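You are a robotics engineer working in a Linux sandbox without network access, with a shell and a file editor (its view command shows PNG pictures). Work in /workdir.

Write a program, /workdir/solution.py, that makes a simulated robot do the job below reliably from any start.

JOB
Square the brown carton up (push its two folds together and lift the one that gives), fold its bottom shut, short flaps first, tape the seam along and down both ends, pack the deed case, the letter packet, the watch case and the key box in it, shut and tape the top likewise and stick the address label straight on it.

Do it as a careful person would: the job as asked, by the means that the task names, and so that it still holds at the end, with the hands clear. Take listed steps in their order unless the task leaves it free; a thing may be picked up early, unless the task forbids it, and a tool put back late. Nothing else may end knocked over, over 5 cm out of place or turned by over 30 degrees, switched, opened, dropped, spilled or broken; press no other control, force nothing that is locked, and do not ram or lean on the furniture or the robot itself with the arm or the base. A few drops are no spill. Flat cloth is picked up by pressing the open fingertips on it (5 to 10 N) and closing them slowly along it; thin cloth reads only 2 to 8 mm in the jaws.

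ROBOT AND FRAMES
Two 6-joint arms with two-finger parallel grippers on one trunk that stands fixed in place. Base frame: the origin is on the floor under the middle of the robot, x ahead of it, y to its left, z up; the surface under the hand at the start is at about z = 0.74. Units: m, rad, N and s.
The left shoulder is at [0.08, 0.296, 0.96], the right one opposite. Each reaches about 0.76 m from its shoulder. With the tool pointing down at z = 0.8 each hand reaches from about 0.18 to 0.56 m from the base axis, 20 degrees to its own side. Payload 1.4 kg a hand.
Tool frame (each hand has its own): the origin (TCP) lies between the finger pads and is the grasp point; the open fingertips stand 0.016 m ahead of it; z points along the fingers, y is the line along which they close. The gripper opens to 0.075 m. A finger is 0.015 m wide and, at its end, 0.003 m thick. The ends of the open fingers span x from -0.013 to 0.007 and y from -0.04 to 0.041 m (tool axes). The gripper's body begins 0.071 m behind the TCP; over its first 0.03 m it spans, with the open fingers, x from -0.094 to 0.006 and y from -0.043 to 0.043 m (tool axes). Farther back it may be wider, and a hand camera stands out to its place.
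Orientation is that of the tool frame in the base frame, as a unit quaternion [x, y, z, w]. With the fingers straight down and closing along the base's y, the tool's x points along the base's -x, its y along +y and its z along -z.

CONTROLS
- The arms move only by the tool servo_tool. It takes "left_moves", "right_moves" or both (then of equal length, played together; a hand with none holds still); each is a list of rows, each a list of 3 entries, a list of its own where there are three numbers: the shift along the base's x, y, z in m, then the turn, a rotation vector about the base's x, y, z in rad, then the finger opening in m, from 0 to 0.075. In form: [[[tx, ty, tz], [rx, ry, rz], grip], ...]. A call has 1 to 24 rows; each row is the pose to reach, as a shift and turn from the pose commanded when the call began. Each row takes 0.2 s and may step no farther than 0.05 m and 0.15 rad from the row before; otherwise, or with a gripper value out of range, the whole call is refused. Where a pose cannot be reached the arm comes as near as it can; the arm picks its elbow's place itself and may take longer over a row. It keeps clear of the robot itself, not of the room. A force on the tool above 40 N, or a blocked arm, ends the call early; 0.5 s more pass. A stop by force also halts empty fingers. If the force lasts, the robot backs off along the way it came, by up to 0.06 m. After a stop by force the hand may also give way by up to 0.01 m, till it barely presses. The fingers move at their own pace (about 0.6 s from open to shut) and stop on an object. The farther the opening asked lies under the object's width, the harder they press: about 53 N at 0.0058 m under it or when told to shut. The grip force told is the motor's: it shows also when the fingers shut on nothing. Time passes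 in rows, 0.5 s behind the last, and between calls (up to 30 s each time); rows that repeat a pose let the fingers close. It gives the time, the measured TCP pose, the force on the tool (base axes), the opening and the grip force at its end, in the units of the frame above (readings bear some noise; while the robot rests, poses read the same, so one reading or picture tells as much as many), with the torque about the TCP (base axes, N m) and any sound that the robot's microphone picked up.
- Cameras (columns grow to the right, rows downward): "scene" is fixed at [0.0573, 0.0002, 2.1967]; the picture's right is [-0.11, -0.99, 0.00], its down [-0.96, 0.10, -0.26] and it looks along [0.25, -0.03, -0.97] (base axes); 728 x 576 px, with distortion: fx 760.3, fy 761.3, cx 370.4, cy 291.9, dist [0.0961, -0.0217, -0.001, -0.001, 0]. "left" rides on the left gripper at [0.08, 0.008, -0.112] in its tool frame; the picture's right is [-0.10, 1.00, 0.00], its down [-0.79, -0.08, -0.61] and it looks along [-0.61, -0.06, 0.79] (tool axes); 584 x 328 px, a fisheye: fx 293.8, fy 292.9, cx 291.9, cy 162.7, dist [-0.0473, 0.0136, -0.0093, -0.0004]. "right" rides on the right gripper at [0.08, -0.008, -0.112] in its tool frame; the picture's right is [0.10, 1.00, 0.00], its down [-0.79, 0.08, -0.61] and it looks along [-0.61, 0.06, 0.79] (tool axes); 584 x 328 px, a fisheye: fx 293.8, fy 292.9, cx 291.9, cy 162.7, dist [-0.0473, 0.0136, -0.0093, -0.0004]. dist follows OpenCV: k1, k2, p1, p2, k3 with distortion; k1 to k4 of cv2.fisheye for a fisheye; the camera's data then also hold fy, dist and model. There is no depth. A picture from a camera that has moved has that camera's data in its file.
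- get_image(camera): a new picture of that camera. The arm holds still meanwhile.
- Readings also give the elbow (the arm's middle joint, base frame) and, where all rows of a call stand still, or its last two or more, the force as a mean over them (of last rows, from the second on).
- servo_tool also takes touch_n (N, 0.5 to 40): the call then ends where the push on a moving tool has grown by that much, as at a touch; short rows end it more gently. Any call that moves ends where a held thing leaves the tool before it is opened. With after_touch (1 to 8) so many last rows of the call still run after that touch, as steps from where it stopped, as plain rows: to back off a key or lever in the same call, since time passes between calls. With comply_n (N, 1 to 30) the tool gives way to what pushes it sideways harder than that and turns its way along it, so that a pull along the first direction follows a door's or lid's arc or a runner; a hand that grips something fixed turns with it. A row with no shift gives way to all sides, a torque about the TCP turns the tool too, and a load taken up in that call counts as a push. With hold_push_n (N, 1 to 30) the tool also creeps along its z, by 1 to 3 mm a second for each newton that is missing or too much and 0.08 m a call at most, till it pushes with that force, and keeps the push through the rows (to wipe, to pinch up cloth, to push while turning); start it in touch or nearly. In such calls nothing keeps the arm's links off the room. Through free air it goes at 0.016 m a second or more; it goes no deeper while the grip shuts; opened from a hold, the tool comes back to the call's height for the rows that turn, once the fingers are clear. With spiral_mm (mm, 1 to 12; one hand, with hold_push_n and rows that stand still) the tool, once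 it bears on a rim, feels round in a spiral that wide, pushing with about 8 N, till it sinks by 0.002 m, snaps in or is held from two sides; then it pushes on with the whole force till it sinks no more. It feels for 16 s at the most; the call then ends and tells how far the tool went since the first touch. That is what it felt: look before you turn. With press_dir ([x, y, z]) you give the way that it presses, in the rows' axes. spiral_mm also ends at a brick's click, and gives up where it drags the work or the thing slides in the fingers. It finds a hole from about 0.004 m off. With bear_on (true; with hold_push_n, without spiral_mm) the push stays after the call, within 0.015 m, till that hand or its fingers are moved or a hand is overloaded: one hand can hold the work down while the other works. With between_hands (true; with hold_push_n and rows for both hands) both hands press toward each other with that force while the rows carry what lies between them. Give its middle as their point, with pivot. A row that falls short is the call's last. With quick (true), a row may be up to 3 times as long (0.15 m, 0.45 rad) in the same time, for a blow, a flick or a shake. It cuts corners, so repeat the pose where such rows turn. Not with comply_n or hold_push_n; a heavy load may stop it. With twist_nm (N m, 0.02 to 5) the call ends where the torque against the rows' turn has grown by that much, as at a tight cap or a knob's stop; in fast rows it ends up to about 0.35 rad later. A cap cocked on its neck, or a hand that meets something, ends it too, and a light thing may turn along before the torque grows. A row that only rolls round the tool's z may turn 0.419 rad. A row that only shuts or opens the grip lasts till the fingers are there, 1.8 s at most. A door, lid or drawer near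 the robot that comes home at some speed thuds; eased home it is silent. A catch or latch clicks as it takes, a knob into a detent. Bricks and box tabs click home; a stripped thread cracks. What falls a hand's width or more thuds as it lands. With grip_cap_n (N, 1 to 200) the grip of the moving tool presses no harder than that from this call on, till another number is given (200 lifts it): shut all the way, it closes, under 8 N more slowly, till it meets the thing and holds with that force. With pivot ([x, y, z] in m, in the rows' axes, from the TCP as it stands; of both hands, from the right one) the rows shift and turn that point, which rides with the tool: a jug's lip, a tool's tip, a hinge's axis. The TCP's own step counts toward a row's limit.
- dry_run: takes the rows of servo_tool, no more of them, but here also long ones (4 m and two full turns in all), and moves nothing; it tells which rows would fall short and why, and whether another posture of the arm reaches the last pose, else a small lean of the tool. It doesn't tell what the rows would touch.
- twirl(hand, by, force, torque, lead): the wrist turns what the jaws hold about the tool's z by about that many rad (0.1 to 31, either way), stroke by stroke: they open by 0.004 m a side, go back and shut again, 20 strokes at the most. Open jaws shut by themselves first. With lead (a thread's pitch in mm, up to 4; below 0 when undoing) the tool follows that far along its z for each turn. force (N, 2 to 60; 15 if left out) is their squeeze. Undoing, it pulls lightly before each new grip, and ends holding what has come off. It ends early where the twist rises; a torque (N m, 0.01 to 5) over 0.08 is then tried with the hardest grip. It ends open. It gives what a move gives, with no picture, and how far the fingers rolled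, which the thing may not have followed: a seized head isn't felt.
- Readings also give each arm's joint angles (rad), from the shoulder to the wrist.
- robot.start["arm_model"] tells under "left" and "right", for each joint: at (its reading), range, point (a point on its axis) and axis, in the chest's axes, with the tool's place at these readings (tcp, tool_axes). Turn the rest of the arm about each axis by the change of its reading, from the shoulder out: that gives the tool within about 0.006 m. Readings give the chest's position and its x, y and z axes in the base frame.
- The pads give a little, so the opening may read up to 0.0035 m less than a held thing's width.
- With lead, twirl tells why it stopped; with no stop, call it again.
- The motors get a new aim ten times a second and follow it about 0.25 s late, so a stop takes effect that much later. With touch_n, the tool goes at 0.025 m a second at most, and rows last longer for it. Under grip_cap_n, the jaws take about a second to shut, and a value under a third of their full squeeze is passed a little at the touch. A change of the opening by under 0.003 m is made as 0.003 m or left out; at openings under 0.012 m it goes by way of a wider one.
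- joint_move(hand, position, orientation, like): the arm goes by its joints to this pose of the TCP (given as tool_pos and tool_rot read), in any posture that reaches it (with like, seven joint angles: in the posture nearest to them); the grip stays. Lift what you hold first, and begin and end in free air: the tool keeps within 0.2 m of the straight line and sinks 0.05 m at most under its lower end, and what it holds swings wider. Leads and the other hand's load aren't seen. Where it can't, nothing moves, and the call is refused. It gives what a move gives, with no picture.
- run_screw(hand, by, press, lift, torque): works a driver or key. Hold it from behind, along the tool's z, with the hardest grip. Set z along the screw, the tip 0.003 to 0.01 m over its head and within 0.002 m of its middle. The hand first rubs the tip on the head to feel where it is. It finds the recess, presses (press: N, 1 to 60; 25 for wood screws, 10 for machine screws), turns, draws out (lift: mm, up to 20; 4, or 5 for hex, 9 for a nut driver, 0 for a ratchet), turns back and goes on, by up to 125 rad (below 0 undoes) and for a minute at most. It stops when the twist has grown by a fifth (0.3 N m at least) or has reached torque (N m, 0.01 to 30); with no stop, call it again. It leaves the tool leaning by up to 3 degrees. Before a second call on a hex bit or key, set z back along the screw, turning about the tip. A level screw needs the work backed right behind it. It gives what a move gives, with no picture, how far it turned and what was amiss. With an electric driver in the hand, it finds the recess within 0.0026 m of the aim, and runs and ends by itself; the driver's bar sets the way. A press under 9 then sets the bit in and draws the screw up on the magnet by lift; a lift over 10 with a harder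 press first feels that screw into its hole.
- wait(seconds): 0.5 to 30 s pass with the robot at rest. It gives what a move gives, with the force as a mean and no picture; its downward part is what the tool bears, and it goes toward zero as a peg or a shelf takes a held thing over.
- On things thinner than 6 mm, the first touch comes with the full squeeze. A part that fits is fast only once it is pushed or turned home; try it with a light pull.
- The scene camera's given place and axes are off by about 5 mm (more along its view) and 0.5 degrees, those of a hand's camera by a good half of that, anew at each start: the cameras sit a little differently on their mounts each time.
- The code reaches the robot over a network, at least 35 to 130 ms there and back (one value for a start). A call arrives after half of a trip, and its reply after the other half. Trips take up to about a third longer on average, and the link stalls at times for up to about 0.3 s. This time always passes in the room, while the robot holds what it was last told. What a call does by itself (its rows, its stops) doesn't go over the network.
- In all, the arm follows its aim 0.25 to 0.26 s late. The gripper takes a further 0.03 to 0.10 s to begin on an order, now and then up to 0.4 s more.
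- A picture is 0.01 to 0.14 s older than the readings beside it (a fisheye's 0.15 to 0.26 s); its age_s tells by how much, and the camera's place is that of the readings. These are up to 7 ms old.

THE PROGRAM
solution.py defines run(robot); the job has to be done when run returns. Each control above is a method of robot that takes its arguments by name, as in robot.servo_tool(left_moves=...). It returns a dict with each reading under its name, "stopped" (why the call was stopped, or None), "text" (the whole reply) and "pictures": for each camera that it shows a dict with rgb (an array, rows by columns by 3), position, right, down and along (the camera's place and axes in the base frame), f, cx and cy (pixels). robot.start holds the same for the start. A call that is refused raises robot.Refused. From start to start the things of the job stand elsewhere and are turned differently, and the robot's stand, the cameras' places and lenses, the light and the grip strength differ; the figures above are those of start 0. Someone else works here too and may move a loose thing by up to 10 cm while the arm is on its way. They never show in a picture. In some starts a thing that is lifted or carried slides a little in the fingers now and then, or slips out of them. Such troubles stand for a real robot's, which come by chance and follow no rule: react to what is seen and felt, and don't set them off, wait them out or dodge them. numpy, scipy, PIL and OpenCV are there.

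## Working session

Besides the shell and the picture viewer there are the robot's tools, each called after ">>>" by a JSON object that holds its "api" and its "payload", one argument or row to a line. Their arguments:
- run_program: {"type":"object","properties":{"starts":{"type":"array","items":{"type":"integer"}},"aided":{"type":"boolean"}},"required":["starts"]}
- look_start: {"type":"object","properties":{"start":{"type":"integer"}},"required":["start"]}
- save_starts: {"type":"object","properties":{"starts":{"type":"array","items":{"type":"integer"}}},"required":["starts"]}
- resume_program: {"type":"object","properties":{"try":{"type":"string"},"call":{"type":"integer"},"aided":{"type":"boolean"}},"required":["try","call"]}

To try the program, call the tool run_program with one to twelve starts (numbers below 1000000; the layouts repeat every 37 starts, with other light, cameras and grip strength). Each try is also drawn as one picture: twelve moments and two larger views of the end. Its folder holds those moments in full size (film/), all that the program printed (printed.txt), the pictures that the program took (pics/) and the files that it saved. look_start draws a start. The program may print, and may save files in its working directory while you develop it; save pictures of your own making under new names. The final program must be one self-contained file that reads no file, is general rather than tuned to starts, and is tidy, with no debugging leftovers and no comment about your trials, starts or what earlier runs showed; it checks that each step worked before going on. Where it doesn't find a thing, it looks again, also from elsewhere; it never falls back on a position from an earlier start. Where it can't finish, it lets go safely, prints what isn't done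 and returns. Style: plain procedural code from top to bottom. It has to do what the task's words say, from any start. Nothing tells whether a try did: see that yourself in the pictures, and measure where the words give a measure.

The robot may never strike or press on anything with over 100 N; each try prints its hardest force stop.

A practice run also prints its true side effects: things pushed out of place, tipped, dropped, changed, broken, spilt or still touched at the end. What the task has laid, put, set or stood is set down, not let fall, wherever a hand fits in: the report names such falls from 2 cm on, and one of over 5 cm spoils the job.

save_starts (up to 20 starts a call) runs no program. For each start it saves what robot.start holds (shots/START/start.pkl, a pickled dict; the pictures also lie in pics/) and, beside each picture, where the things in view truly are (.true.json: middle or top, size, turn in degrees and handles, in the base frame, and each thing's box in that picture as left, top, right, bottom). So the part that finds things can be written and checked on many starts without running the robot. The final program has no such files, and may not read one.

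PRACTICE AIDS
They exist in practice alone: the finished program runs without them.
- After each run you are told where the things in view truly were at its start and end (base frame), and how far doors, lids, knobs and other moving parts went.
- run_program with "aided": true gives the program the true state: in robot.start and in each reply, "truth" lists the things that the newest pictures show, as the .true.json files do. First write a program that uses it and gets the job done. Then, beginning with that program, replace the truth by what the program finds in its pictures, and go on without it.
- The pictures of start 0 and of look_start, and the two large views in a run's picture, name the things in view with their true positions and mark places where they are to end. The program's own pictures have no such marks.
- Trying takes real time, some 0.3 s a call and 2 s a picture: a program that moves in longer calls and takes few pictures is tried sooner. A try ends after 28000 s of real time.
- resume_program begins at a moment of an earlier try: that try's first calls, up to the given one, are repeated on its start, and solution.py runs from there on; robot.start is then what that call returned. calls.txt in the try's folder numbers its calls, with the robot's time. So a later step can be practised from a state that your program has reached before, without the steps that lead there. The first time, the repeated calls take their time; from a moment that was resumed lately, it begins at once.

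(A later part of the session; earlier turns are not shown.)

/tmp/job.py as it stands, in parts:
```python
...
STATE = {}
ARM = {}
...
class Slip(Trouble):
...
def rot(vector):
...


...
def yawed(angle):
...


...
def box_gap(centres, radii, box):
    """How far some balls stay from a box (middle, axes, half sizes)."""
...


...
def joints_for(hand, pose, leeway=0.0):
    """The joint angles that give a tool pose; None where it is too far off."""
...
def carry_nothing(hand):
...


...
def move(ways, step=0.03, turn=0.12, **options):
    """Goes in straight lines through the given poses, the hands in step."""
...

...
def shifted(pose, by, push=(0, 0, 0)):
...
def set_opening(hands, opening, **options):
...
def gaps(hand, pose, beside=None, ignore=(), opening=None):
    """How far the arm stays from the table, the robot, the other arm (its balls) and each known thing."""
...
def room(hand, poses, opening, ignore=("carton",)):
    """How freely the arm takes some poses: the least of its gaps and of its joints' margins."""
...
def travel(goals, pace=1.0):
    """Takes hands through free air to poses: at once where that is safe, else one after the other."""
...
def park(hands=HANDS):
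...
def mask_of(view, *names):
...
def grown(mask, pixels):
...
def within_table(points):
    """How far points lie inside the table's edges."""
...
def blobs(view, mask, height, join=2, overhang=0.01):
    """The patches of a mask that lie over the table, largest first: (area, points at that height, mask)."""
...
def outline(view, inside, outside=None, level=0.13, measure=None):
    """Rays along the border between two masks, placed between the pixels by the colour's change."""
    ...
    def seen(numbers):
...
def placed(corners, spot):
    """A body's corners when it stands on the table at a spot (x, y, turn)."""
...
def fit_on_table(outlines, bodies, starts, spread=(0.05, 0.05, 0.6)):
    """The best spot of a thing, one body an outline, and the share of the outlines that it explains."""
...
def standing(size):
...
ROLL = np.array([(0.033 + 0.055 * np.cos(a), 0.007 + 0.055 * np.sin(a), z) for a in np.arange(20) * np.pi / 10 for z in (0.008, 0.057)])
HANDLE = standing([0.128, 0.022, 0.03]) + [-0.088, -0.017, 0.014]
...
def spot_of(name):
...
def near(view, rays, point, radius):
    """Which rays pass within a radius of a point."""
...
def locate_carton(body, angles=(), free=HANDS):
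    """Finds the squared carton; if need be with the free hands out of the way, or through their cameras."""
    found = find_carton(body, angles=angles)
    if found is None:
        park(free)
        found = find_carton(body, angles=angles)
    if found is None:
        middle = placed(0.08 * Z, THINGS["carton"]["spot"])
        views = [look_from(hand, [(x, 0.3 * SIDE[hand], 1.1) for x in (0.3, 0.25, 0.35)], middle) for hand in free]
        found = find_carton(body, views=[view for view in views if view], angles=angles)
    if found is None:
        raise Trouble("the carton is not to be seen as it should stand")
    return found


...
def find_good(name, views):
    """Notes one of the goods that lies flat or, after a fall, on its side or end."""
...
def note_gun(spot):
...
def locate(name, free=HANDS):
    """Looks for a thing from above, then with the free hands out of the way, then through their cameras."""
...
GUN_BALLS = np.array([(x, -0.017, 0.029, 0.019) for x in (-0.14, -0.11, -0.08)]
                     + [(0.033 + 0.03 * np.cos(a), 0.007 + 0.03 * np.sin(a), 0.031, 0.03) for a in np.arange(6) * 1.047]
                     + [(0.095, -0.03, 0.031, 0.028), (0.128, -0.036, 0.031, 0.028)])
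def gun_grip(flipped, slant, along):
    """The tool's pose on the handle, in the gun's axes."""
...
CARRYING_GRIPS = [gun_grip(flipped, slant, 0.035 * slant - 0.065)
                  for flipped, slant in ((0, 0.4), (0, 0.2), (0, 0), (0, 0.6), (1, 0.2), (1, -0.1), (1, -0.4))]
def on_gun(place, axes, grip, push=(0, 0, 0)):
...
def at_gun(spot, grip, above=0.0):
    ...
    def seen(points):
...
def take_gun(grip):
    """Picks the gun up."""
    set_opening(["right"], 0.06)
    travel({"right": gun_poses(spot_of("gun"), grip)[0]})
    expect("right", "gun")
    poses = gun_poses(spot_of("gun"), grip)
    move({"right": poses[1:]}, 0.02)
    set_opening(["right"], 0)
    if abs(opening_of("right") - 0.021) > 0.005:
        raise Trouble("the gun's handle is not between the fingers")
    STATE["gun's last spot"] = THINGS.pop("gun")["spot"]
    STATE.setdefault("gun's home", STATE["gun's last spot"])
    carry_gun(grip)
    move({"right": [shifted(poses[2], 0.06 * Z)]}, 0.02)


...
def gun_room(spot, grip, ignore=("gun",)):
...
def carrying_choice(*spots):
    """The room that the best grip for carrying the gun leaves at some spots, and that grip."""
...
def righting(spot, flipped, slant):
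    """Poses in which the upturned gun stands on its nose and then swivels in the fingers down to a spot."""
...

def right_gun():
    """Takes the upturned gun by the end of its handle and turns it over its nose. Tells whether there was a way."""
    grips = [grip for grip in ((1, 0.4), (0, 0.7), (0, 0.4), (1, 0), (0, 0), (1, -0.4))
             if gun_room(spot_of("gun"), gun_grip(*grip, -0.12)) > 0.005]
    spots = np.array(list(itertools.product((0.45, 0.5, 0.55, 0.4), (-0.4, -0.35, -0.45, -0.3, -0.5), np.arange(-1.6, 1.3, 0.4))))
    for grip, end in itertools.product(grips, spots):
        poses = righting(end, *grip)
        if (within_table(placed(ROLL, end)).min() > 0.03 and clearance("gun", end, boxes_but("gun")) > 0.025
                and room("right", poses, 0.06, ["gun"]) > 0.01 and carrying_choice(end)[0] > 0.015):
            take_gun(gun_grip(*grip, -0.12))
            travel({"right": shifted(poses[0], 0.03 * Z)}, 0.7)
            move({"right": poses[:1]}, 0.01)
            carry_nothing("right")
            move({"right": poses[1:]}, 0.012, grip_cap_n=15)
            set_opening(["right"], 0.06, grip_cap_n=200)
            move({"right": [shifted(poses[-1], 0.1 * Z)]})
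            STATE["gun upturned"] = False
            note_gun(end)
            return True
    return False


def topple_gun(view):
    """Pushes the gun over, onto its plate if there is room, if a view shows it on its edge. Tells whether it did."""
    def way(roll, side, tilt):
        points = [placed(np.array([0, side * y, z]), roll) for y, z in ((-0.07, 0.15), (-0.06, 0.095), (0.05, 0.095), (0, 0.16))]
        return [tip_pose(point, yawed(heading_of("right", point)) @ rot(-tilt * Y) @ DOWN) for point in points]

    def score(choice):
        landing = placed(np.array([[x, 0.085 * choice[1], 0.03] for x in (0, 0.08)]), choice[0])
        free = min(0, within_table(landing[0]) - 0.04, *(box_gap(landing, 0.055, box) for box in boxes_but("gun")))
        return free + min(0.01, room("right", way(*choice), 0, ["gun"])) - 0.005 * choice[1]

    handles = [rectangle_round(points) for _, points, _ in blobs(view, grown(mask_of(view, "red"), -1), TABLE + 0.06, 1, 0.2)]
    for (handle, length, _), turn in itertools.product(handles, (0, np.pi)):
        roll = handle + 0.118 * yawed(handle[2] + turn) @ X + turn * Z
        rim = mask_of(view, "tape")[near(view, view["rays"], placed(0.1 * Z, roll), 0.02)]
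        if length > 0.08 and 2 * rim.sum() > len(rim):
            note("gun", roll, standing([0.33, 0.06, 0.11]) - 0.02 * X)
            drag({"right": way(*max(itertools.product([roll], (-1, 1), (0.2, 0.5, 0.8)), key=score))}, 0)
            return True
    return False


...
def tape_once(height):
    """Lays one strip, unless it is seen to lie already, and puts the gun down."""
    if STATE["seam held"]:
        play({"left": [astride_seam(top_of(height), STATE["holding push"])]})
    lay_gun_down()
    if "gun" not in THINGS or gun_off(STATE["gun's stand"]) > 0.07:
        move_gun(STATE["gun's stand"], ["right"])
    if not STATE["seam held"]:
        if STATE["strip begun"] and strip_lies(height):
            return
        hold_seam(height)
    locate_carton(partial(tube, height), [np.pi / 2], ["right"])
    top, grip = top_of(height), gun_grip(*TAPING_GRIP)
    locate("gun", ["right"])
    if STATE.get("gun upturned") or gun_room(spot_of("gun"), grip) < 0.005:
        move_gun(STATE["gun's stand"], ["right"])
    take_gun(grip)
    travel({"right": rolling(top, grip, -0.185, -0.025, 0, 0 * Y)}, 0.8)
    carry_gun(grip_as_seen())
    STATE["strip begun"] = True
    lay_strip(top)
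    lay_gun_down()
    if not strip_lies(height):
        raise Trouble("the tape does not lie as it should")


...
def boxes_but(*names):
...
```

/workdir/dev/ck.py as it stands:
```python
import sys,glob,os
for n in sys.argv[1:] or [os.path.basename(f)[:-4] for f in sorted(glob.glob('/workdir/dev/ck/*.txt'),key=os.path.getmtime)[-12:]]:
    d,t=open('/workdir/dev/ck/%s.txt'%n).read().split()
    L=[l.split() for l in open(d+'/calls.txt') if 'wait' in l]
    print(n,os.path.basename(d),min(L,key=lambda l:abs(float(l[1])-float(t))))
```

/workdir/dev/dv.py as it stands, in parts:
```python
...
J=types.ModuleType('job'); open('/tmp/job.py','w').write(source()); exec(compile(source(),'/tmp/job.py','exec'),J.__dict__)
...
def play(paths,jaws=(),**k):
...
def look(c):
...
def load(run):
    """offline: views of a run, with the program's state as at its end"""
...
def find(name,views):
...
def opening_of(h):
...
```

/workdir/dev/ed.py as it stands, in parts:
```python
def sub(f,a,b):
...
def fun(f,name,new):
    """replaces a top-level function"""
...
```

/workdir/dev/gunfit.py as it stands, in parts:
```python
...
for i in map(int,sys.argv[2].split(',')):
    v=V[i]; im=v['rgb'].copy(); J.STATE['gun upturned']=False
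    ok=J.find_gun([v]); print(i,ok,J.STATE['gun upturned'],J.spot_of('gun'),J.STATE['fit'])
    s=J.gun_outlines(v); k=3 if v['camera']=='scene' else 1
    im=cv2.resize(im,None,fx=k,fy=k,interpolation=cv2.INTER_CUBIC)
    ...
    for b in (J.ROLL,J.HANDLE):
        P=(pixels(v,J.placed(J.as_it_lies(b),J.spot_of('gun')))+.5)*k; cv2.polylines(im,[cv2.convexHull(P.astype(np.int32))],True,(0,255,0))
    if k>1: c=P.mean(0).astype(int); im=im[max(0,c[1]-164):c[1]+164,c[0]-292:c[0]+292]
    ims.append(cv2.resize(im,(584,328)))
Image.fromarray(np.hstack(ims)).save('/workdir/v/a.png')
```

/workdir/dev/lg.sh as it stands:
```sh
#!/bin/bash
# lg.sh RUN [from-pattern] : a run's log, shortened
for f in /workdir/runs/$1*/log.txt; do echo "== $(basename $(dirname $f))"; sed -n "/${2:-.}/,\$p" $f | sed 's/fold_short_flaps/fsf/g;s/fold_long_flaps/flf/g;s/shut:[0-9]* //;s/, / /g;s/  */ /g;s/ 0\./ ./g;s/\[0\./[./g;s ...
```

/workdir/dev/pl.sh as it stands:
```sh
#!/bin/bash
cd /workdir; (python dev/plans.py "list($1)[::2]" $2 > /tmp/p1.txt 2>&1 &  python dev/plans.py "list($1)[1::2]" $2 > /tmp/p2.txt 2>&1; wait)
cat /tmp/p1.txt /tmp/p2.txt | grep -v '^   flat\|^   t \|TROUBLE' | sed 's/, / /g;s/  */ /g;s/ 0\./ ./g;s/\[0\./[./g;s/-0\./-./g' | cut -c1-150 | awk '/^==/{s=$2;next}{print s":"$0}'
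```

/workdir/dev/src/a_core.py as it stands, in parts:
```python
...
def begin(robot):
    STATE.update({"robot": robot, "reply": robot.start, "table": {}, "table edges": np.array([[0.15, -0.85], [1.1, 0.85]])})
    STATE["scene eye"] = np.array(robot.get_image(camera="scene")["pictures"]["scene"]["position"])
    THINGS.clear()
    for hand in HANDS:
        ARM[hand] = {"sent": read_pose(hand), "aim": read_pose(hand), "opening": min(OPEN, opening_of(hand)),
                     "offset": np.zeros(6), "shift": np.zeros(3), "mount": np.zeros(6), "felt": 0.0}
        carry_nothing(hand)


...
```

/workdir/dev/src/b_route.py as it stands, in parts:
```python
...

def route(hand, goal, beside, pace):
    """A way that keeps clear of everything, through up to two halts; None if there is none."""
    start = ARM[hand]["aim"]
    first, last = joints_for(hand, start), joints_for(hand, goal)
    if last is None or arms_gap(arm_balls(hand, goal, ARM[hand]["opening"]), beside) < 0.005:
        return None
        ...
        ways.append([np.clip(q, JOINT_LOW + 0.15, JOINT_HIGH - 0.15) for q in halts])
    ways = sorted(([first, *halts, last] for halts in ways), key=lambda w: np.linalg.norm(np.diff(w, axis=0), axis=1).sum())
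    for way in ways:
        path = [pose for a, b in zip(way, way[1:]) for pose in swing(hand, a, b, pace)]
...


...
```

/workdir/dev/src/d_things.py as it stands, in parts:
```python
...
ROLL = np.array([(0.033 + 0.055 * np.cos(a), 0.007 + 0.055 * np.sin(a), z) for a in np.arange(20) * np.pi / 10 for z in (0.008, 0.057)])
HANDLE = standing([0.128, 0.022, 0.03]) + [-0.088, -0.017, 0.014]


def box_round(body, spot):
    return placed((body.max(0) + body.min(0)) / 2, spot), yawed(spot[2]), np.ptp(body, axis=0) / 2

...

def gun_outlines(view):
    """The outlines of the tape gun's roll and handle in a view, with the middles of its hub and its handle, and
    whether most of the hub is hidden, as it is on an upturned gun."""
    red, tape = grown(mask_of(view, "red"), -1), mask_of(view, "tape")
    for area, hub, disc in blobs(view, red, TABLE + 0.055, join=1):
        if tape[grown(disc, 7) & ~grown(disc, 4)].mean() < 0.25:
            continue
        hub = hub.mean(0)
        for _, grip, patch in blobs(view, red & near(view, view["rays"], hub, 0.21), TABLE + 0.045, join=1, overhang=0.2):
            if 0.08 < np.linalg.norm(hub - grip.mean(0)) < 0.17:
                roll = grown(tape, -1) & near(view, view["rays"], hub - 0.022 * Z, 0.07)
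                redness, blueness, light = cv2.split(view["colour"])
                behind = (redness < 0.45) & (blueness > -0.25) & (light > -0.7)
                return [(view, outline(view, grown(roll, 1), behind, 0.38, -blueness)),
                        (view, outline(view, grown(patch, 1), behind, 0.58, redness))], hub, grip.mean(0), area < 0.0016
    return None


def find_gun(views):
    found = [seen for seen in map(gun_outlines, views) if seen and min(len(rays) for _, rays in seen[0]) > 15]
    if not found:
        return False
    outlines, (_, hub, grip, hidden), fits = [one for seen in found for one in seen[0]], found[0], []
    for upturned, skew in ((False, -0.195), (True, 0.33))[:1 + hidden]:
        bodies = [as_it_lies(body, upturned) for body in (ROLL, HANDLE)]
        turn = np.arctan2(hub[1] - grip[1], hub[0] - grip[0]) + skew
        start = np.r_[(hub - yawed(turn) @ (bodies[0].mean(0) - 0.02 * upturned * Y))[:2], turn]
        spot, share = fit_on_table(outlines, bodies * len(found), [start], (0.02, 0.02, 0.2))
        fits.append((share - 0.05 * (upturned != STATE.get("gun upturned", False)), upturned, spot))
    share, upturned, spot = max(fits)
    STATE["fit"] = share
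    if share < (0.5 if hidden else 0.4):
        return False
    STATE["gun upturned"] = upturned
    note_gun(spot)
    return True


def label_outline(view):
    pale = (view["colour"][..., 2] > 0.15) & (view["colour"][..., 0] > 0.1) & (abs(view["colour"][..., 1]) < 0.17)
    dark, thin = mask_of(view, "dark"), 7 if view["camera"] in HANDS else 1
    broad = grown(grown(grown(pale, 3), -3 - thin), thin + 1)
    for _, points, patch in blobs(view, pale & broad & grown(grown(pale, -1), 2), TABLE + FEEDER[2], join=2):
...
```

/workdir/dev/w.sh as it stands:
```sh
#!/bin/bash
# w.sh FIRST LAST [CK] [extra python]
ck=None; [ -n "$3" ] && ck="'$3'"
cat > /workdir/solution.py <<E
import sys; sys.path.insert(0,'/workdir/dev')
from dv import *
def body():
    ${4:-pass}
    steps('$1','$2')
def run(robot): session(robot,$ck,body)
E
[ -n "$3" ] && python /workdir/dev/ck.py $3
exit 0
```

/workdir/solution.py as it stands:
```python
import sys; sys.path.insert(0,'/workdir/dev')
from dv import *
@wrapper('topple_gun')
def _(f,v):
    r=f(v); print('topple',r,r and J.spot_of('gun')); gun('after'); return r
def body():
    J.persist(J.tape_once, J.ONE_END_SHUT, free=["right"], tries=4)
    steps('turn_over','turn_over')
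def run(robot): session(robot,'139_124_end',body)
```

```bash
cd /workdir && python - <<'E'
import sys; sys.path.insert(0,'dev')
from ed import *
sub('d','''HANDLE = standing([0.128, 0.022, 0.03]) + [-0.088, -0.017, 0.014]
''','''HANDLE = standing([0.128, 0.022, 0.03]) + [-0.088, -0.017, 0.014]
# How the tape gun can rest: its roll about the handle, the rise of its nose, and the height of the handle's root.
LIES = {"flat": (0, 0, 0.029), "upturned": (np.pi, 0.08, 0.022),
        "on its back": (-np.pi / 2, 0.3, 0.054), "on its belly": (np.pi / 2, 0.11, 0.023)}
''')
fun('d','as_it_lies','''
def as_it_lies(points, lie=None):
    """Points of the gun when it rests in a given way, or else as it was last seen to."""
    roll, rise, height = LIES[lie or STATE["gun's lie"]]
    return (points - [-0.05, -0.017, 0.029]) @ (rot(-rise * Y) @ rot(roll * X)).T + [-0.05, -0.017, height]
''')
fun('d','gun_outlines','''
def gun_outlines(view):
    """The outlines of the tape gun's roll and handle in a view, with the middles of its hub and its handle, and
    whether most of the hub is hidden, as it is unless the gun lies flat."""
    red, tape = grown(mask_of(view, "red"), -1), mask_of(view, "tape")
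    hubs = [(area, points.mean(0)) for area, points, disc in blobs(view, red, TABLE + 0.055, join=1)
            if tape[grown(disc, 7) & ~grown(disc, 4)].mean() > 0.25]
    for area, hub in hubs + [(0, points.mean(0)) for _, points, _ in blobs(view, grown(tape, -1), TABLE + 0.08)]:
        for _, grip, patch in blobs(view, red & near(view, view["rays"], hub, 0.21), TABLE + 0.045, join=1, overhang=0.2):
            if 0.08 < np.linalg.norm(hub - grip.mean(0)) < 0.17:
                roll = grown(tape, -1) & near(view, view["rays"], hub - 0.022 * Z, 0.07)
                redness, blueness, light = cv2.split(view["colour"])
                behind = (redness < 0.45) & (blueness > -0.25) & (light > -0.7)
                return [(view, outline(view, grown(roll, 1), behind, 0.38, -blueness)),
                        (view, outline(view, grown(patch, 1), behind, 0.58, redness))], hub, grip.mean(0), area < 0.0016
    return None
''')
fun('d','find_gun','''
def find_gun(views):
    found = [seen for seen in map(gun_outlines, views) if seen and min(len(rays) for _, rays in seen[0]) > 15]
    if not found:
        return False
    outlines, (_, hub, grip, hidden), fits = [one for seen in found for one in seen[0]], found[0], []
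    for lie in LIES if hidden else {"flat", STATE["gun's lie"]}:
        bodies = [as_it_lies(body, lie) for body in (ROLL, HANDLE)]
        starts = []
        for aside in (0, -0.02, 0.02)[:1 + 2 * hidden]:
            middle = bodies[0].mean(0) + aside * Y
            turn = np.arctan2(*(hub - grip)[1::-1]) - np.arctan2(*(middle - bodies[1].mean(0))[1::-1])
            starts.append(np.r_[(hub - yawed(turn) @ middle)[:2], turn])
        spot, share = fit_on_table(outlines, bodies * len(found), starts, (0.02, 0.02, 0.2))
        fits.append((share - 0.05 * (lie != STATE["gun's lie"]), lie, spot))
    share, lie, spot = max(fits)
    STATE["fit"] = share
    STATE["fit"] = share + 0 * len(STATE.setdefault("lies", []).append([(round(f[0], 2), f[1]) for f in fits]) or "")
    if share < (0.5 if hidden else 0.4):
        return False
    STATE["gun's lie"] = lie
    note_gun(spot)
    return True
''')
sub('a','''"table": {}, "table edges": np.array([[0.15, -0.85], [1.1, 0.85]])})''','''"table": {}, "gun's lie": "flat",
                  "table edges": np.array([[0.15, -0.85], [1.1, 0.85]])})''')
sub('dev/gunfit.py',"J.STATE['gun upturned']=False","J.STATE[\"gun's lie\"]='flat'; J.STATE['lies']=[]")
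sub('dev/gunfit.py',"print(i,ok,J.STATE['gun upturned'],J.spot_of('gun'),J.STATE['fit'])","print(i,ok,J.STATE[\"gun's lie\"],ok and J.spot_of('gun'),[[(float(a),b) for a,b in l] for l in J.STATE['lies']]); ok or J.note_gun([.5,-.4,0])")
sub('dev/gunfit.py',"Image.fromarray(np.hstack(ims))","ims+=[ims[0]*0]*(-len(ims)%3); Image.fromarray(np.vstack([np.hstack(ims[i:i+3]) for i in range(0,len(ims),3)]))")
sub('dev/gunfit.py',"c[0]-292:c[0]+292]","min(c[0]-292,im.shape[1]-584):c[0]+292]")
E
python dev/gunfit.py 142 0,2,4,5,9,11; python dev/gunfit.py 139_start124 73,74,75,76 >/tmp/o; cat /tmp/o;  python dev/gunfit.py 142 0,2,4,5,9,11 >/dev/null
```

```text
0 True on its back [ 0.425 -0.457  1.754] [[(0.36, 'flat'), (0.35, 'upturned'), (0.53, 'on its back'), (0.38, 'on its belly')]]
2 True flat [ 0.506 -0.463  1.076] [[(0.65, 'flat'), (0.33, 'upturned'), (0.63, 'on its back'), (0.35, 'on its belly')]]
4 False flat False []
5 True on its back [ 0.483 -0.454  1.268] [[(0.54, 'flat'), (0.44, 'upturned'), (0.59, 'on its back'), (0.39, 'on its belly')]]
9 True on its back [ 0.485 -0.455  1.336] [[(0.55, 'flat'), (0.24, 'upturned'), (0.68, 'on its back'), (0.29, 'on its belly')]]
11 True on its back [ 0.486 -0.454  1.325] [[(0.52, 'flat'), (0.37, 'upturned'), (0.53, 'on its back'), (0.3, 'on its belly')]]
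73 False flat False [[(0.19, 'flat'), (0.25, 'upturned'), (0.24, 'on its back'), (0.25, 'on its belly')]]
74 False flat False [[(0.22, 'flat'), (0.11, 'upturned'), (0.21, 'on its back'), (0.19, 'on its belly')]]
75 False flat False []
76 False flat False []
```

View /workdir/v/a.png

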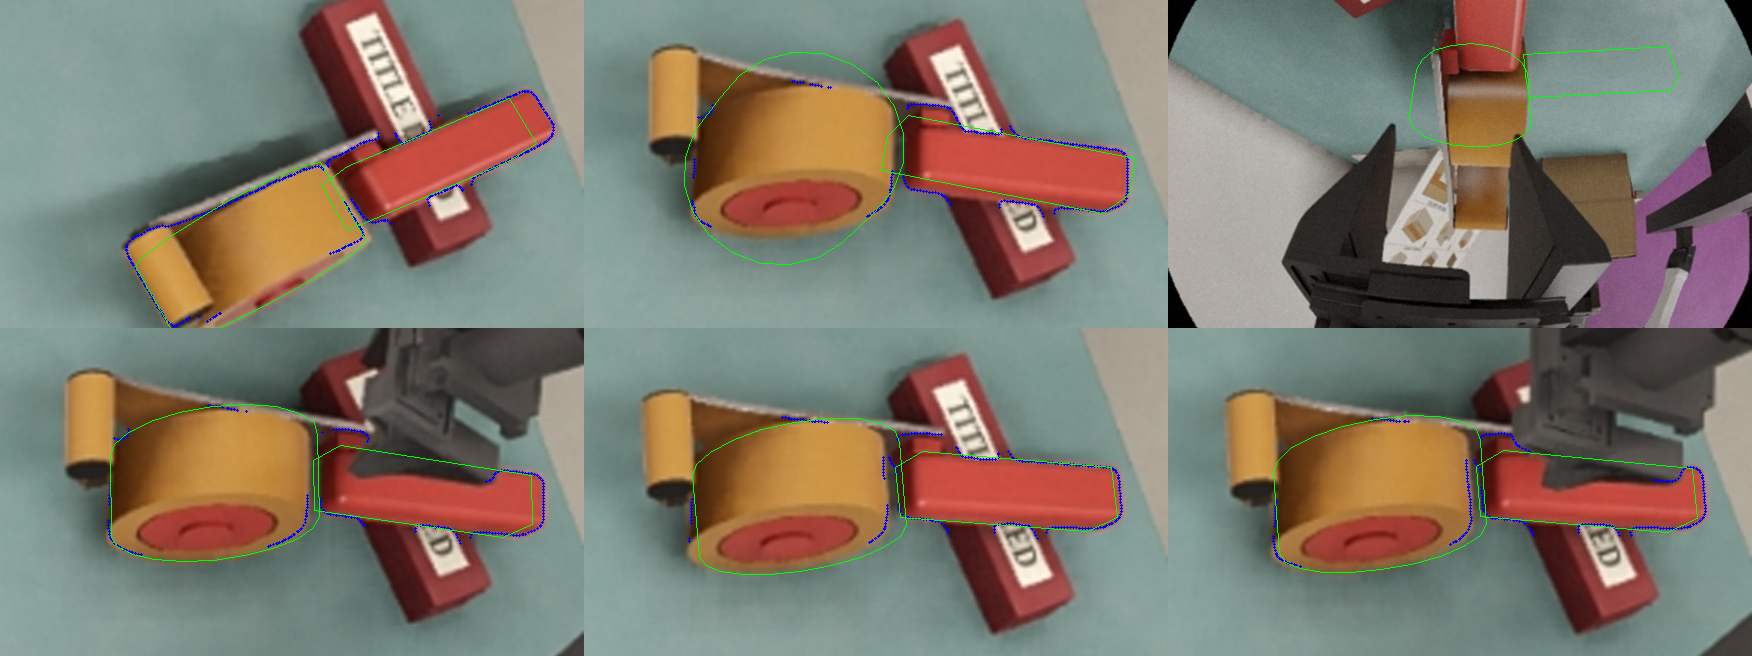

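```bash
cd /workdir && python - <<'E'
import sys; sys.path.insert(0,'dev')
from ed import *
sub('d','''        fits.append((share - 0.05 * (lie != STATE["gun's lie"]), lie, spot))
''','''        covered = np.mean([near(view, bare, point, 0.002).any() for point in placed(0.85 * bodies[0] + 0.15 * bodies[0].mean(0), spot)])
        fits.append((share - hidden * covered - 0.05 * (lie != STATE["gun's lie"]), lie, spot))
''')
sub('d','''    for lie in LIES if hidden''','''    view = outlines[0][0]
    bare = view["rays"][mask_of(view, "table") & near(view, view["rays"], hub, 0.12)]
    for lie in LIES if hidden''')
sub('d','share < (0.5 if hidden else 0.4)','share < (0.45 if hidden else 0.4)')
fun('g','topple_gun','')
sub('g','''        park(free)
        view = look("scene")
        if not find("gun", [view]):
            if topple_gun(view):
                continue
            locate("gun", free)
        if STATE.get("gun upturned"):
            if not right_gun():
''','''        park(free)
        locate("gun", free)
        if STATE["gun's lie"] != "flat":
            if not (right_gun() if STATE["gun's lie"] == "upturned" else lean_gun()):
''')
sub('g','''    if STATE.get("gun upturned") or gun_room''','''    if STATE["gun's lie"] != "flat" or gun_room''')
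sub('g','''abs(opening_of("right") - 0.021) > 0.005''','''abs(opening_of("right") + 0.001 - np.ptp(as_it_lies(HANDLE)[:, 1])) > 0.005''')
fun('g','right_gun','''
def landing_spots():
    """Spots where there is room for the gun to be turned onto its plate and to be taken again."""
    spots = np.array(list(itertools.product((0.45, 0.5, 0.55, 0.4), (-0.4, -0.35, -0.45, -0.3, -0.5), np.arange(-1.6, 1.7, 0.4))))
    return [spot for spot in spots if within_table(placed(ROLL, spot)).min() > 0.03
            and min(box_gap(placed(GUN_BALLS[:, :3], spot), GUN_BALLS[:, 3], box) for box in boxes_but("gun")) > 0.025
            and carrying_choice(spot)[0] > 0.015]


def right_gun():
    """Takes the upturned gun by the end of its handle and turns it over its nose. Tells whether there was a way."""
    grips = [grip for grip in ((1, 0.4), (0, 0.7), (0, 0.4), (1, 0), (0, 0), (1, -0.4))
             if gun_room(spot_of("gun"), gun_grip(*grip, -0.12)) > 0.005]
    for grip, end in itertools.product(grips, landing_spots()):
        poses = righting(end, *grip)
        if room("right", poses, 0.06, ["gun"]) > 0.01:
            take_gun(gun_grip(*grip, -0.12))
            travel({"right": shifted(poses[0], 0.03 * Z)}, 0.7)
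            move({"right": poses[:1]}, 0.01)
            carry_nothing("right")
            move({"right": poses[1:]}, 0.012, grip_cap_n=15)
            leave_gun(end, 0.1 * Z)
            return True
    return False


def lean_gun():
    """Takes the gun that stands on its edge and leans it over till it sinks onto its plate. Tells whether there was a way."""
    side = np.sign(LIES[STATE["gun's lie"]][0])
    lean, edge = rot(-0.8 * side * X), (0.021 * side - 0.017) * Y
    grips = [(as_it_lies(place), axes) for place, axes in CARRYING_GRIPS]
    for grip, end in itertools.product([grip for grip in grips if gun_room(spot_of("gun"), grip) > -0.005], landing_spots()):
        pose = on_gun(placed(edge - lean @ edge + [0, -0.075 * side, 0.004], end), yawed(end[2]) @ lean, grip)
        away = 0.02 * Z - 0.08 * pose[1] @ Z
        if room("right", [shifted(pose, away), pose], 0.06, ["gun"]) > 0.008:
            take_gun(grip)
            travel({"right": shifted(pose, 0.05 * Z)}, 0.7)
            move({"right": [pose]}, 0.008)
            leave_gun(end, away)
            return True
    return False
''')
fun('g','put_gun','''
def leave_gun(spot, away):
    """Lets go of the gun, which is to lie flat at a spot, and moves the hand away."""
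    pose = ARM["right"]["aim"][:2]
    carry_nothing("right")
    play({"right": [pose]})
    set_opening(["right"], 0.06, grip_cap_n=200)
    move({"right": [shifted(pose, away)]})
    STATE["gun's lie"] = "flat"
    note_gun(spot)


def put_gun(spot):
    grip = STATE["gun's grip"]
    travel({"right": at_gun(spot, grip, 0.06)}, 0.8)
    move({"right": [at_gun(spot, grip, 0.012)]}, 0.02)
    move({"right": [at_gun(spot, grip)]}, 0.004)
    leave_gun(spot, 0.1 * Z)
''')
E
python dev/gunfit.py 142 0,2,3,5,6,8,9,11 | cut -c1-150
cat > /tmp/t.py <<'E'
import sys; sys.path.insert(0,'/workdir/dev')
from dv import *
import time
V=load('142')[0]; J.STATE["gun's lie"]='flat'; J.find_gun([V[0]]); J.find_good('deed case',[V[0]]) or print('no deed'); print(J.spot_of('deed case'))
t=time.time(); S=J.landing_spots(); print(len(S),time.time()-t)
side=-1; lean,edge=J.rot(-.8*side*X),(.021*side-.017)*Y
for place,axes in J.CARRYING_GRIPS:
    g=(J.as_it_lies(place),axes); r=[]
    for end in S:
        pose=J.on_gun(J.placed(edge-lean@edge+[0,-.075*side,.004],end),J.yawed(end[2])@lean,g); away=.02*Z-.08*pose[1]@Z
        r.append(J.room(R,[J.shifted(pose,away),pose],.06,['gun']))
    print('%.3f'%J.gun_room(J.spot_of('gun'),g),(np.array(r)>.008).sum(),max(r),J.gaps(R,pose,opening=.06)[0])
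E
python /tmp/t.py
```

```text
0 True on its back [ 0.425 -0.457  1.754] [[(-0.06, 'flat'), (-0.0, 'upturned'), (0.53, 'on its back'), (0.38, 'on its belly')]]
2 True on its back [ 0.483 -0.454  1.272] [[(0.5, 'flat'), (0.18, 'upturned'), (0.63, 'on its back'), (0.35, 'on its belly')]]
3 True on its back [ 0.482 -0.455  1.275] [[(0.5, 'flat'), (0.17, 'upturned'), (0.64, 'on its back'), (0.35, 'on its belly')]]
5 True on its back [ 0.483 -0.454  1.268] [[(0.42, 'flat'), (0.27, 'upturned'), (0.59, 'on its back'), (0.39, 'on its belly')]]
6 True on its back [ 0.485 -0.456  1.323] [[(0.38, 'flat'), (-0.09, 'upturned'), (0.7, 'on its back'), (0.44, 'on its belly')]]
8 True on its back [ 0.485 -0.455  1.322] [[(0.22, 'flat'), (0.05, 'upturned'), (0.56, 'on its back'), (0.32, 'on its belly')]]
9 True on its back [ 0.485 -0.455  1.336] [[(0.22, 'flat'), (-0.09, 'upturned'), (0.68, 'on its back'), (0.21, 'on its belly')]]
11 True on its back [ 0.486 -0.454  1.325] [[(0.3, 'flat'), (0.2, 'upturned'), (0.53, 'on its back'), (0.3, 'on its belly')]]
[ 0.523 -0.537  0.104]
64 0.34789252281188965
-0.131 28 0.07037582123914672 0.021563901141453456
-0.122 33 0.07438135028435228 0.019353990142642385
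-0.114 26 0.0722799453674194 0.01737252125979849
-0.146 27 0.07167713804502758 0.02397160962467737
-0.097 7 0.041455241087161414 0.018523504608403907
-0.001 9 0.045401471320937414 0.01689189258995938
-0.005 4 0.04578973813911311 0.01579895564105216
```

```bash
cd /workdir && cat > dev/gunall.py <<'E'
import sys; sys.path.insert(0,'/workdir/dev')
from dv import *
import collections
for run in sys.argv[1:]:
    V=load(run)[0]; C=collections.Counter()
    for i,v in enumerate(V):
        t={x['name']:x for x in v['truth'] or []}.get('red tape gun')
        if v['arm']['right']['weight']: continue
        if v['t']<70 and v['camera']!='scene' or v['camera']=='left': continue
        J.STATE["gun's lie"]='flat'; J.STATE['lies']=[]
        ok=J.find_gun([v]); lie=J.STATE["gun's lie"] if ok else None
        e=ok and t and round(1000*np.linalg.norm(J.spot_of('gun')[:2]-t['centre'][:2]))
        C[v['camera'][0],t and t.get('tilt',0),lie]+=1
        if ok and (lie!='flat' or (e or 0)>25): print('  ',i,v['camera'],lie,t and t.get('tilt'),e,'%.2f'%J.STATE['fit'])
    print(run,dict(C))
E
(python dev/gunall.py 139_start124 134_start111 130_start62 130_start66 > /tmp/o1 & python dev/gunall.py 139_start125 139_start127 139_start130 137_start120 >/tmp/o2; wait); cat /tmp/o1 /tmp/o2 | cut -c1-330
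sed -i "/^@wrapper('topple_gun')/,+2d" solution.py; sed -i "s/^def body/@wrapper('lean_gun')\ndef _(f):\n    TRACE.extend([1,R]); r=f(); TRACE.clear(); gun('after'); return r\ndef body/" solution.py; cat solution.py
```

```text
   71 scene on its back None None 0.53
   72 right on its back 90 31 0.60
   78 scene on its back None None 0.53
   85 scene on its back None None 0.53
   92 scene on its back None None 0.53
   94 right on its back 90 33 0.84
   99 scene on its back None None 0.49
   101 right on its back 90 33 0.81
   106 scene on its back None None 0.53
   108 right on its back 90 33 0.81
139_start124 {('s', 0, 'flat'): 17, ('r', 0, None): 2, ('r', 0, 'flat'): 9, ('s', None, None): 20, ('r', None, None): 19, ('s', None, 'flat'): 9, ('s', None, 'on its back'): 6, ('r', 90, 'on its back'): 4, ('r', 90, None): 9}
134_start111 {('s', None, 'flat'): 46, ('r', 0, None): 5, ('s', 0, 'flat'): 26, ('s', None, None): 11, ('r', None, None): 5, ('r', 0, 'flat'): 10, ('s', 0, None): 13}
130_start62 {('s', None, 'flat'): 30, ('r', 0, 'flat'): 2, ('s', 0, 'flat'): 5, ('r', None, None): 1, ('s', None, None): 3}
130_start66 {('s', 0, 'flat'): 14, ('r', 0, None): 1, ('r', 0, 'flat'): 3, ('s', None, 'flat'): 31, ('r', None, None): 2, ('s', 0, None): 1}
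139_start125 {('s', None, 'flat'): 46, ('r', 0, None): 13, ('r', 0, 'flat'): 11, ('r', None, None): 7, ('s', 0, 'flat'): 38, ('s', None, None): 11, ('s', 0, None): 2}
139_start127 {('s', None, 'flat'): 34, ('r', 0, None): 5, ('r', 0, 'flat'): 6, ('s', 0, None): 13, ('s', 0, 'flat'): 27, ('s', None, None): 8, ('r', None, None): 5}
   27 scene upturned None None 0.64
   111 scene on its back 0 28 0.75
139_start130 {('s', None, 'flat'): 21, ('r', 0, None): 6, ('r', 0, 'flat'): 7, ('s', 0, 'flat'): 31, ('s', None, None): 19, ('r', None, None): 5, ('s', None, 'upturned'): 1, ('s', 0, None): 14, ('s', 0, 'on its back'): 1}
137_start120 {('s', None, 'flat'): 43, ('r', 0, 'flat'): 7, ('r', 0, None): 5, ('s', 0, 'flat'): 32, ('s', 0, None): 5, ('r', None, None): 4}
import sys; sys.path.insert(0,'/workdir/dev')
from dv import *
@wrapper('lean_gun')
def _(f):
    TRACE.extend([1,R]); r=f(); TRACE.clear(); gun('after'); return r
def body():
    J.persist(J.tape_once, J.ONE_END_SHUT, free=["right"], tries=4)
    steps('turn_over','turn_over')
def run(robot): session(robot,'139_124_end',body)
```

>>> {"api": "resume_program", "payload": {
  "try": "139_start124",
  "call": 460,
  "aided": true
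}}

```text
start 124: the program ran to its end; ended at 1018 s after 209 calls; force stops 0; side effects: cp deed on the floor; picture: runs/143_start124/film.png
truly, at the start (base frame, m): brown carton middle [0.375, 0.09, 0.742], turned -90.0 degrees; deed case middle [0.414, -0.474, 0.758], turned 164.0 degrees; brown carton inside top [0.33, 0.09, 0.823], turned -90.0 degrees; letter packet middle [0.263, 0.28, 0.752], turned -104.0 degrees; watch case middle [0.343, 0.493, 0.756], turned 81.0 degrees; key box middle [0.371, 0.263, 0.753], turned -87.0 degrees; address label middle [0.49, 0.33, 0.815], turned -90.0 degrees; brown carton back bottom flap middle [0.284, -0.07, 0.751], turned to 0.0 degrees (shut 90.0, open 0.0); brown carton back wall middle [0.375, -0.07, 0.751], turned to 178.0 degrees (shut 90.0, open 0.0); brown carton left bottom flap middle [0.288, 0.13, 0.748], turned to 0.0 degrees (shut 90.0, open 0.0); brown carton front bottom flap middle [0.284, 0.09, 0.742], turned to 0.0 degrees (shut 90.0, open 0.0); brown carton left wall middle [0.375, 0.13, 0.748], turned to 2.0 degrees (shut 90.0, open 0.0); brown carton back top flap middle [0.466, -0.07, 0.751], turned to 0.0 degrees (shut 90.0, open 0.0); brown carton left top flap middle [0.462, 0.13, 0.748], turned to 0.0 degrees (shut 90.0, open 0.0); label feeder middle [0.516, 0.33, 0.777], turned -90.0 degrees; brown carton front top flap middle [0.466, 0.09, 0.742], turned to 0.0 degrees (shut 90.0, open 0.0)
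truly, at the end (base frame, m): brown carton middle [0.323, 0.001, 0.792], turned 89.0 degrees; brown carton inside top [0.405, -0.001, 0.748], turned 89.0 degrees; letter packet middle [0.263, 0.28, 0.752], turned -104.0 degrees; watch case middle [0.343, 0.493, 0.756], turned 81.0 degrees; key box middle [0.372, 0.266, 0.753], turned -89.0 degrees; address label middle [0.49, 0.33, 0.815], turned -90.0 degrees; brown carton right top flap middle [0.407, 0.124, 0.88], turned to 0.0 degrees (shut 90.0, open 0.0); brown carton left wall middle [0.403, -0.12, 0.792], turned to 87.6 degrees (shut 90.0, open 0.0); brown carton left top flap middle [0.403, -0.119, 0.88], turned to 1.3 degrees (shut 90.0, open 0.0); brown carton right wall middle [0.408, 0.124, 0.792], turned to 87.6 degrees (shut 90.0, open 0.0); brown carton left bottom flap middle [0.402, -0.079, 0.746], turned to 90.0 degrees (shut 90.0, open 0.0); brown carton right bottom flap middle [0.408, 0.084, 0.75], turned to 95.6 degrees (shut 90.0, open 0.0); brown carton back top flap middle [0.482, 0.004, 0.883], turned to 7.1 degrees (shut 90.0, open 0.0); brown carton front top flap middle [0.324, 0.001, 0.884], turned to 0.9 degrees (shut 90.0, open 0.0); brown carton back wall middle [0.487, 0.004, 0.792], turned to 92.4 degrees (shut 90.0, open 0.0); brown carton front bottom flap middle [0.364, 0.0, 0.742], turned to 90.3 degrees (shut 90.0, open 0.0)
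truly, parts that move: brown carton back bottom flap turns from 90 (shut) to 0 (open) degrees: 0 at the start, 0 to 90.3 on the way, 90.3 at the end; brown carton back wall turns from 90 (shut) to 0 (open) degrees: 178 at the start, 92.3 to 178 on the way, 92.4 at the end; brown carton left bottom flap turns from 90 (shut) to 0 (open) degrees: 0 at the start, 0 to 90 on the way, 90 at the end; brown carton front bottom flap turns from 90 (shut) to 0 (open) degrees: 0 at the start, 0 to 90.3 on the way, 90.3 at the end; brown carton left wall turns from 90 (shut) to 0 (open) degrees: 2 at the start, 2 to 87.7 on the way, 87.6 at the end; brown carton back top flap turns from 90 (shut) to 0 (open) degrees: 0 at the start, 0 to 7.2 on the way, 7.1 at the end; brown carton left top flap turns from 90 (shut) to 0 (open) degrees: 0 at the start, 0 to 1.3 on the way, 1.3 at the end; brown carton front top flap turns from 90 (shut) to 0 (open) degrees: 0 at the start, 0 to 1.8 on the way, 0.9 at the end
  !! t778 tape_once a thing has slipped out of the right hand tape_once:1714 travel:384 send:241
  !! t815 tape_once a thing has slipped out of the right hand tape_once:1703 move_gun:1664 right_gun:1629 send:241
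  !! t937 tape_once a thing has slipped out of the right hand tape_once:1718 lay_gun_down:1579 put_gun:1492 travel:384 send:241
# END t1018
```

```bash
cd /workdir && dev/lg.sh 143 . 190 | grep -v '^ *> \|roll\| carton' | head -70; python dev/vs.py 143
```

```text
== 143_start124
 find gun scene [ .425 -.457 1.752] .53 err None
 find gun right [ .422 -.468 1.754] .50 err (array([-27. -3.]) -1)
 WARN {('r' 'deed case'): (-.003 8 9)} tape_once:1703 move_gun:1664 _:5 lean_gun:1644 take_gun:1469
 WARN {('r' 'deed case'): (-.003 0 1)} ove_gun:1664 _:5 lean_gun:1644 take_gun:1470 set_opening:303
 WARN {('r' 'deed case'): (-.004 0 4)} tape_once:1703 move_gun:1664 _:5 lean_gun:1644 take_gun:1476
after scene {'name': 'red tape gun' 'centre': [.472 -.34 .769] 'size': [.307 .125 .058] 'yaw': -114.0 'tilt': 0 'foot_top_z': [.74 .798] 'handles': [[.494 -.247 .769]]}
 find gun scene [ .461 -.338 -1.985] .78 err None
 find gun right [ .458 -.351 -1.985] .57 err (array([-14. -11.]) 0)
 find gun scene [ .323 -.477 .599] .74 err None
 find gun scene [ .323 -.477 .599] .75 err None
 find gun right [ .32 -.484 .593] .68 err (array([-10. 3.]) 3)
 STOP t778 row 9 (right hand): the held thing left the tool 7 tape_once:1714 travel:384 send:230 l [ 12. -17. 20.] F[.1 1.2 1.9]<-[-1.1 1.5 21.4] r* [ 14. 114. 100.] F[.0 -.5 -.1]<-[.2 .3 -3
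 !! t778 tape_once a thing has slipped out of the right hand tape_once:1714 travel:384 send:241
 find gun scene [ .431 -.265 2.312] .65 err None
 find gun right [ .43 -.274 2.312] .83 err (array([-36. -26.]) -1)
 STOP t815 row 18 (right hand): the held thing left the tool ove_gun:1664 right_gun:1629 send:230 l [ 10. -18. 20.] F[-.3 -.8 2.1]<-[-2.0 .9 22.0] r* [ -64. -35. -161.] F[-.3 -1.1 -.2]<-[.8 
 NOTE t815 heard: thud thud
 !! t815 tape_once a thing has slipped out of the right hand tape_once:1703 move_gun:1664 right_gun:1629 send:241
 find gun scene [ .238 -.54 -2.679] .83 err None
 find gun right None err False
 find gun scene [ .239 -.542 -2.685] .77 err (array([ 7. -30.]) 0)
 find gun scene [ .467 -.388 .423] .74 err None
 find gun right [ .469 -.403 .358] .47 err (array([-8. -6.]) -2)
 find gun scene [ .329 -.473 .585] .74 err None
 find gun scene [ .329 -.473 .585] .75 err None
 find gun right [ .326 -.48 .579] .71 err (array([-10. 3.]) 2)
 grip (array([ .201 -.034 .001 -.001]) np.float64(0.947662247034194) 1433)
 grip (array([ .2 -.034 -. -.001]) np.float64(0.9427191166321601) 1449)
 NOTE t930 heard: snap
 STOP t937 row 12 (right hand): the held thing left the tool 579 put_gun:1492 travel:384 send:230 l [-2. 3. -6.] F[1.1 .3 .7]<-[.5 .5 -.5] r* [-147. -137. -196.] F[.0 -.7 .4]<-[-1.2 .6 -5.6]
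 !! t937 tape_once a thing has slipped out of the right hand tape_once:1718 lay_gun_down:1579 put_gun:1492 travel:384 send:241
 find gun scene [ .441 -.487 1.419] .70 err (array([-11. 12.]) 1)
 WARN {('r' 'gun'): (-.017 10 30)} body:7 tape_once:1703 move_gun:1676 swing_gun:1599 drag:1135
 find gun scene [ .4 -.464 .487] .73 err (array([-9. 8.]) 2)
 find gun right [ .4 -.477 .459] .61 err (array([-9. -5.]) 0)
 find gun scene [ .329 -.474 .591] .74 err (array([-8. 10.]) 3)
 share right tape 1.00
 share scene tape 1.00
# turn_over t984
 share right tape 1.00
 share right tape 1.00
 share right tape 1.00
# END t1018
0s:703 1r:704 2s:704 3r:707 4s:707 5r:708 6r:711 7s:711 8r:712 9s:712 10r:714 11s:714 12r:722 13s:722 14r:724 15s:724 16r:725 17s:725 18r:727 19s:727 20r:728 21s:728 22s:728 23s:733 24r:740 25s:762 26s:762 27s:762 28r:767 29s:787 30r:792 31s:824 32r:830 33s:830 34s:860 35r:865 36s:880 37s:880 38s:880 39r:886 40r:898 41r:907 42s:944 43s:957 44r:963 45s:977 46s:978 47r:983 48s:983 49s:983 50s:983 51r:985 52s:990 53s:1000 54s:1000 55r:1003 56s:1006 57s:1014 58s:1014 59r:1017
```

View /workdir/runs/143_start124/film.png

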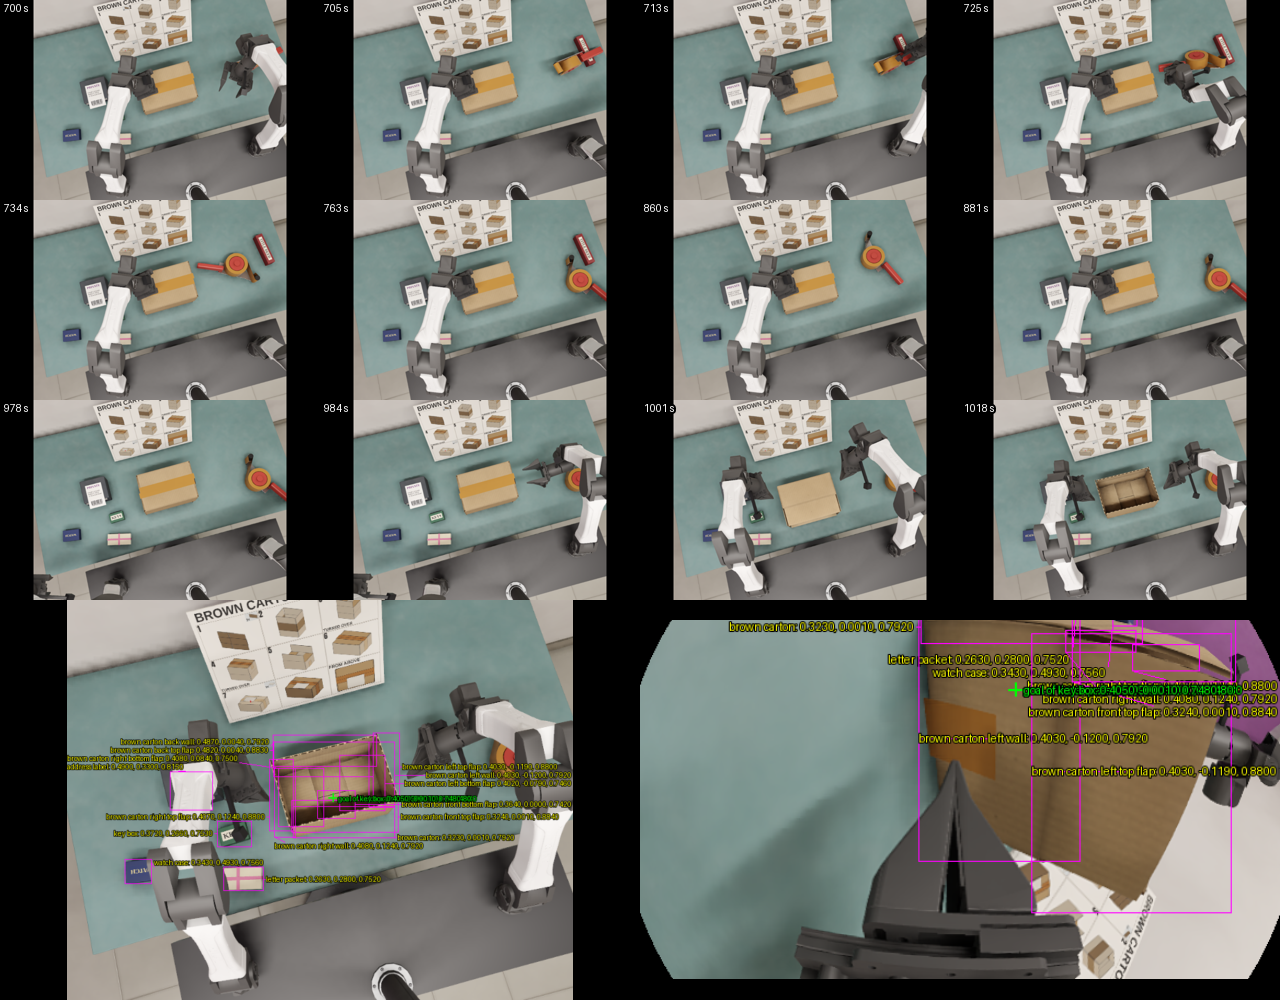

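```bash
cd /workdir && python - <<'E'
import sys; sys.path.insert(0,'dev')
from ed import *
sub('d','''    STATE["fit"] = share + 0 * len(STATE.setdefault("lies", []).append([(round(f[0], 2), f[1]) for f in fits]) or "")
''','')
sub('b','''def route(hand, goal, beside, pace):''','''def detour(hand, way):
    """How far the joints go through some sets of angles; more if a load goes high up or near the table's edge."""
    length, held = np.linalg.norm(np.diff(way, axis=0), axis=1).sum(), ARM[hand]["held balls"]
    for place, axes, _, _ in (chain(hand, q) for q in way if len(held)):
        load = place + axes @ held[:, :3].mean(0)
        length += 15 * max(0, 0.08 - within_table(load)) + 5 * max(0, load[2] - TABLE - 0.2)
    return length


def route(hand, goal, beside, pace):''')
sub('b','''    ways = sorted(([first, *halts, last] for halts in ways), key=lambda w: np.linalg.norm(np.diff(w, axis=0), axis=1).sum())
    for way in ways:''','''    for way in sorted(([first, *halts, last] for halts in ways), key=partial(detour, hand)):''')
fun('g','right_gun','''
def wrist_work(grip, pose):
    """How far the joints go from a grip on the lying gun to a pose."""
    return np.linalg.norm(joints_for("right", at_gun(spot_of("gun"), grip)) - joints_for("right", pose))


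def right_gun():
    """Takes the upturned gun by the end of its handle and turns it over its nose. Tells whether there was a way."""
    grips = [grip for grip in ((1, 0.4), (0, 0.7), (0, 0.4), (1, 0), (0, 0), (1, -0.4))
             if gun_room(spot_of("gun"), gun_grip(*grip, -0.12)) > 0.005]
    choices = [(gun_grip(*grip, -0.12), righting(end, *grip), end) for grip, end in itertools.product(grips, landing_spots())]
    choices = [choice for choice in choices if room("right", choice[1], 0.06, ["gun"]) > 0.01]
    if choices:
        grip, poses, end = min(choices, key=lambda choice: wrist_work(choice[0], choice[1][0]))
        take_gun(grip)
        travel({"right": shifted(poses[0], 0.03 * Z)}, 0.7)
        move({"right": poses[:1]}, 0.01)
        carry_nothing("right")
        move({"right": poses[1:]}, 0.012, grip_cap_n=15)
        leave_gun(end, 0.1 * Z)
    return bool(choices)
''')
fun('g','lean_gun','''
def lean_gun():
    """Takes the gun that stands on its edge and leans it over till it sinks onto its plate. Tells whether there was a way."""
    side = np.sign(LIES[STATE["gun's lie"]][0])
    lean, edge = rot(-0.8 * side * X), (0.021 * side - 0.017) * Y
    grips = [(as_it_lies(place), axes) for place, axes in CARRYING_GRIPS]
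    grips = [grip for grip in grips if gun_room(spot_of("gun"), grip) > -0.005]
    choices = [(grip, on_gun(placed(edge - lean @ edge + [0, -0.075 * side, 0.004], end), yawed(end[2]) @ lean, grip), end)
               for grip, end in itertools.product(grips, landing_spots())]
    choices = [choice for choice in choices if room("right", [choice[1]], 0.06, ["gun"]) > 0.02]
    if choices:
        grip, pose, end = min(choices, key=lambda choice: wrist_work(*choice[:2]))
        take_gun(grip)
        travel({"right": shifted(pose, 0.05 * Z)}, 0.7)
        move({"right": [pose]}, 0.008)
        leave_gun(end, 0.02 * Z - 0.08 * pose[1] @ Z)
    return bool(choices)
''')
E
dev/pl.sh 'range(37)' | grep 'TROUB\|!!\|WARN\|Error' | head -20; dev/w.sh look_round return_gun
```

```text
2: WARN {('r' 'deed case'): (-.003 0 3)} make_room:2135 move_gun:1685 take_gun:1483
33: WARN {('l' 'feeder'): (-.002 7 8)} ake_room:2131 put_aside:1937 put_on_table:1844 put_good:1835
```

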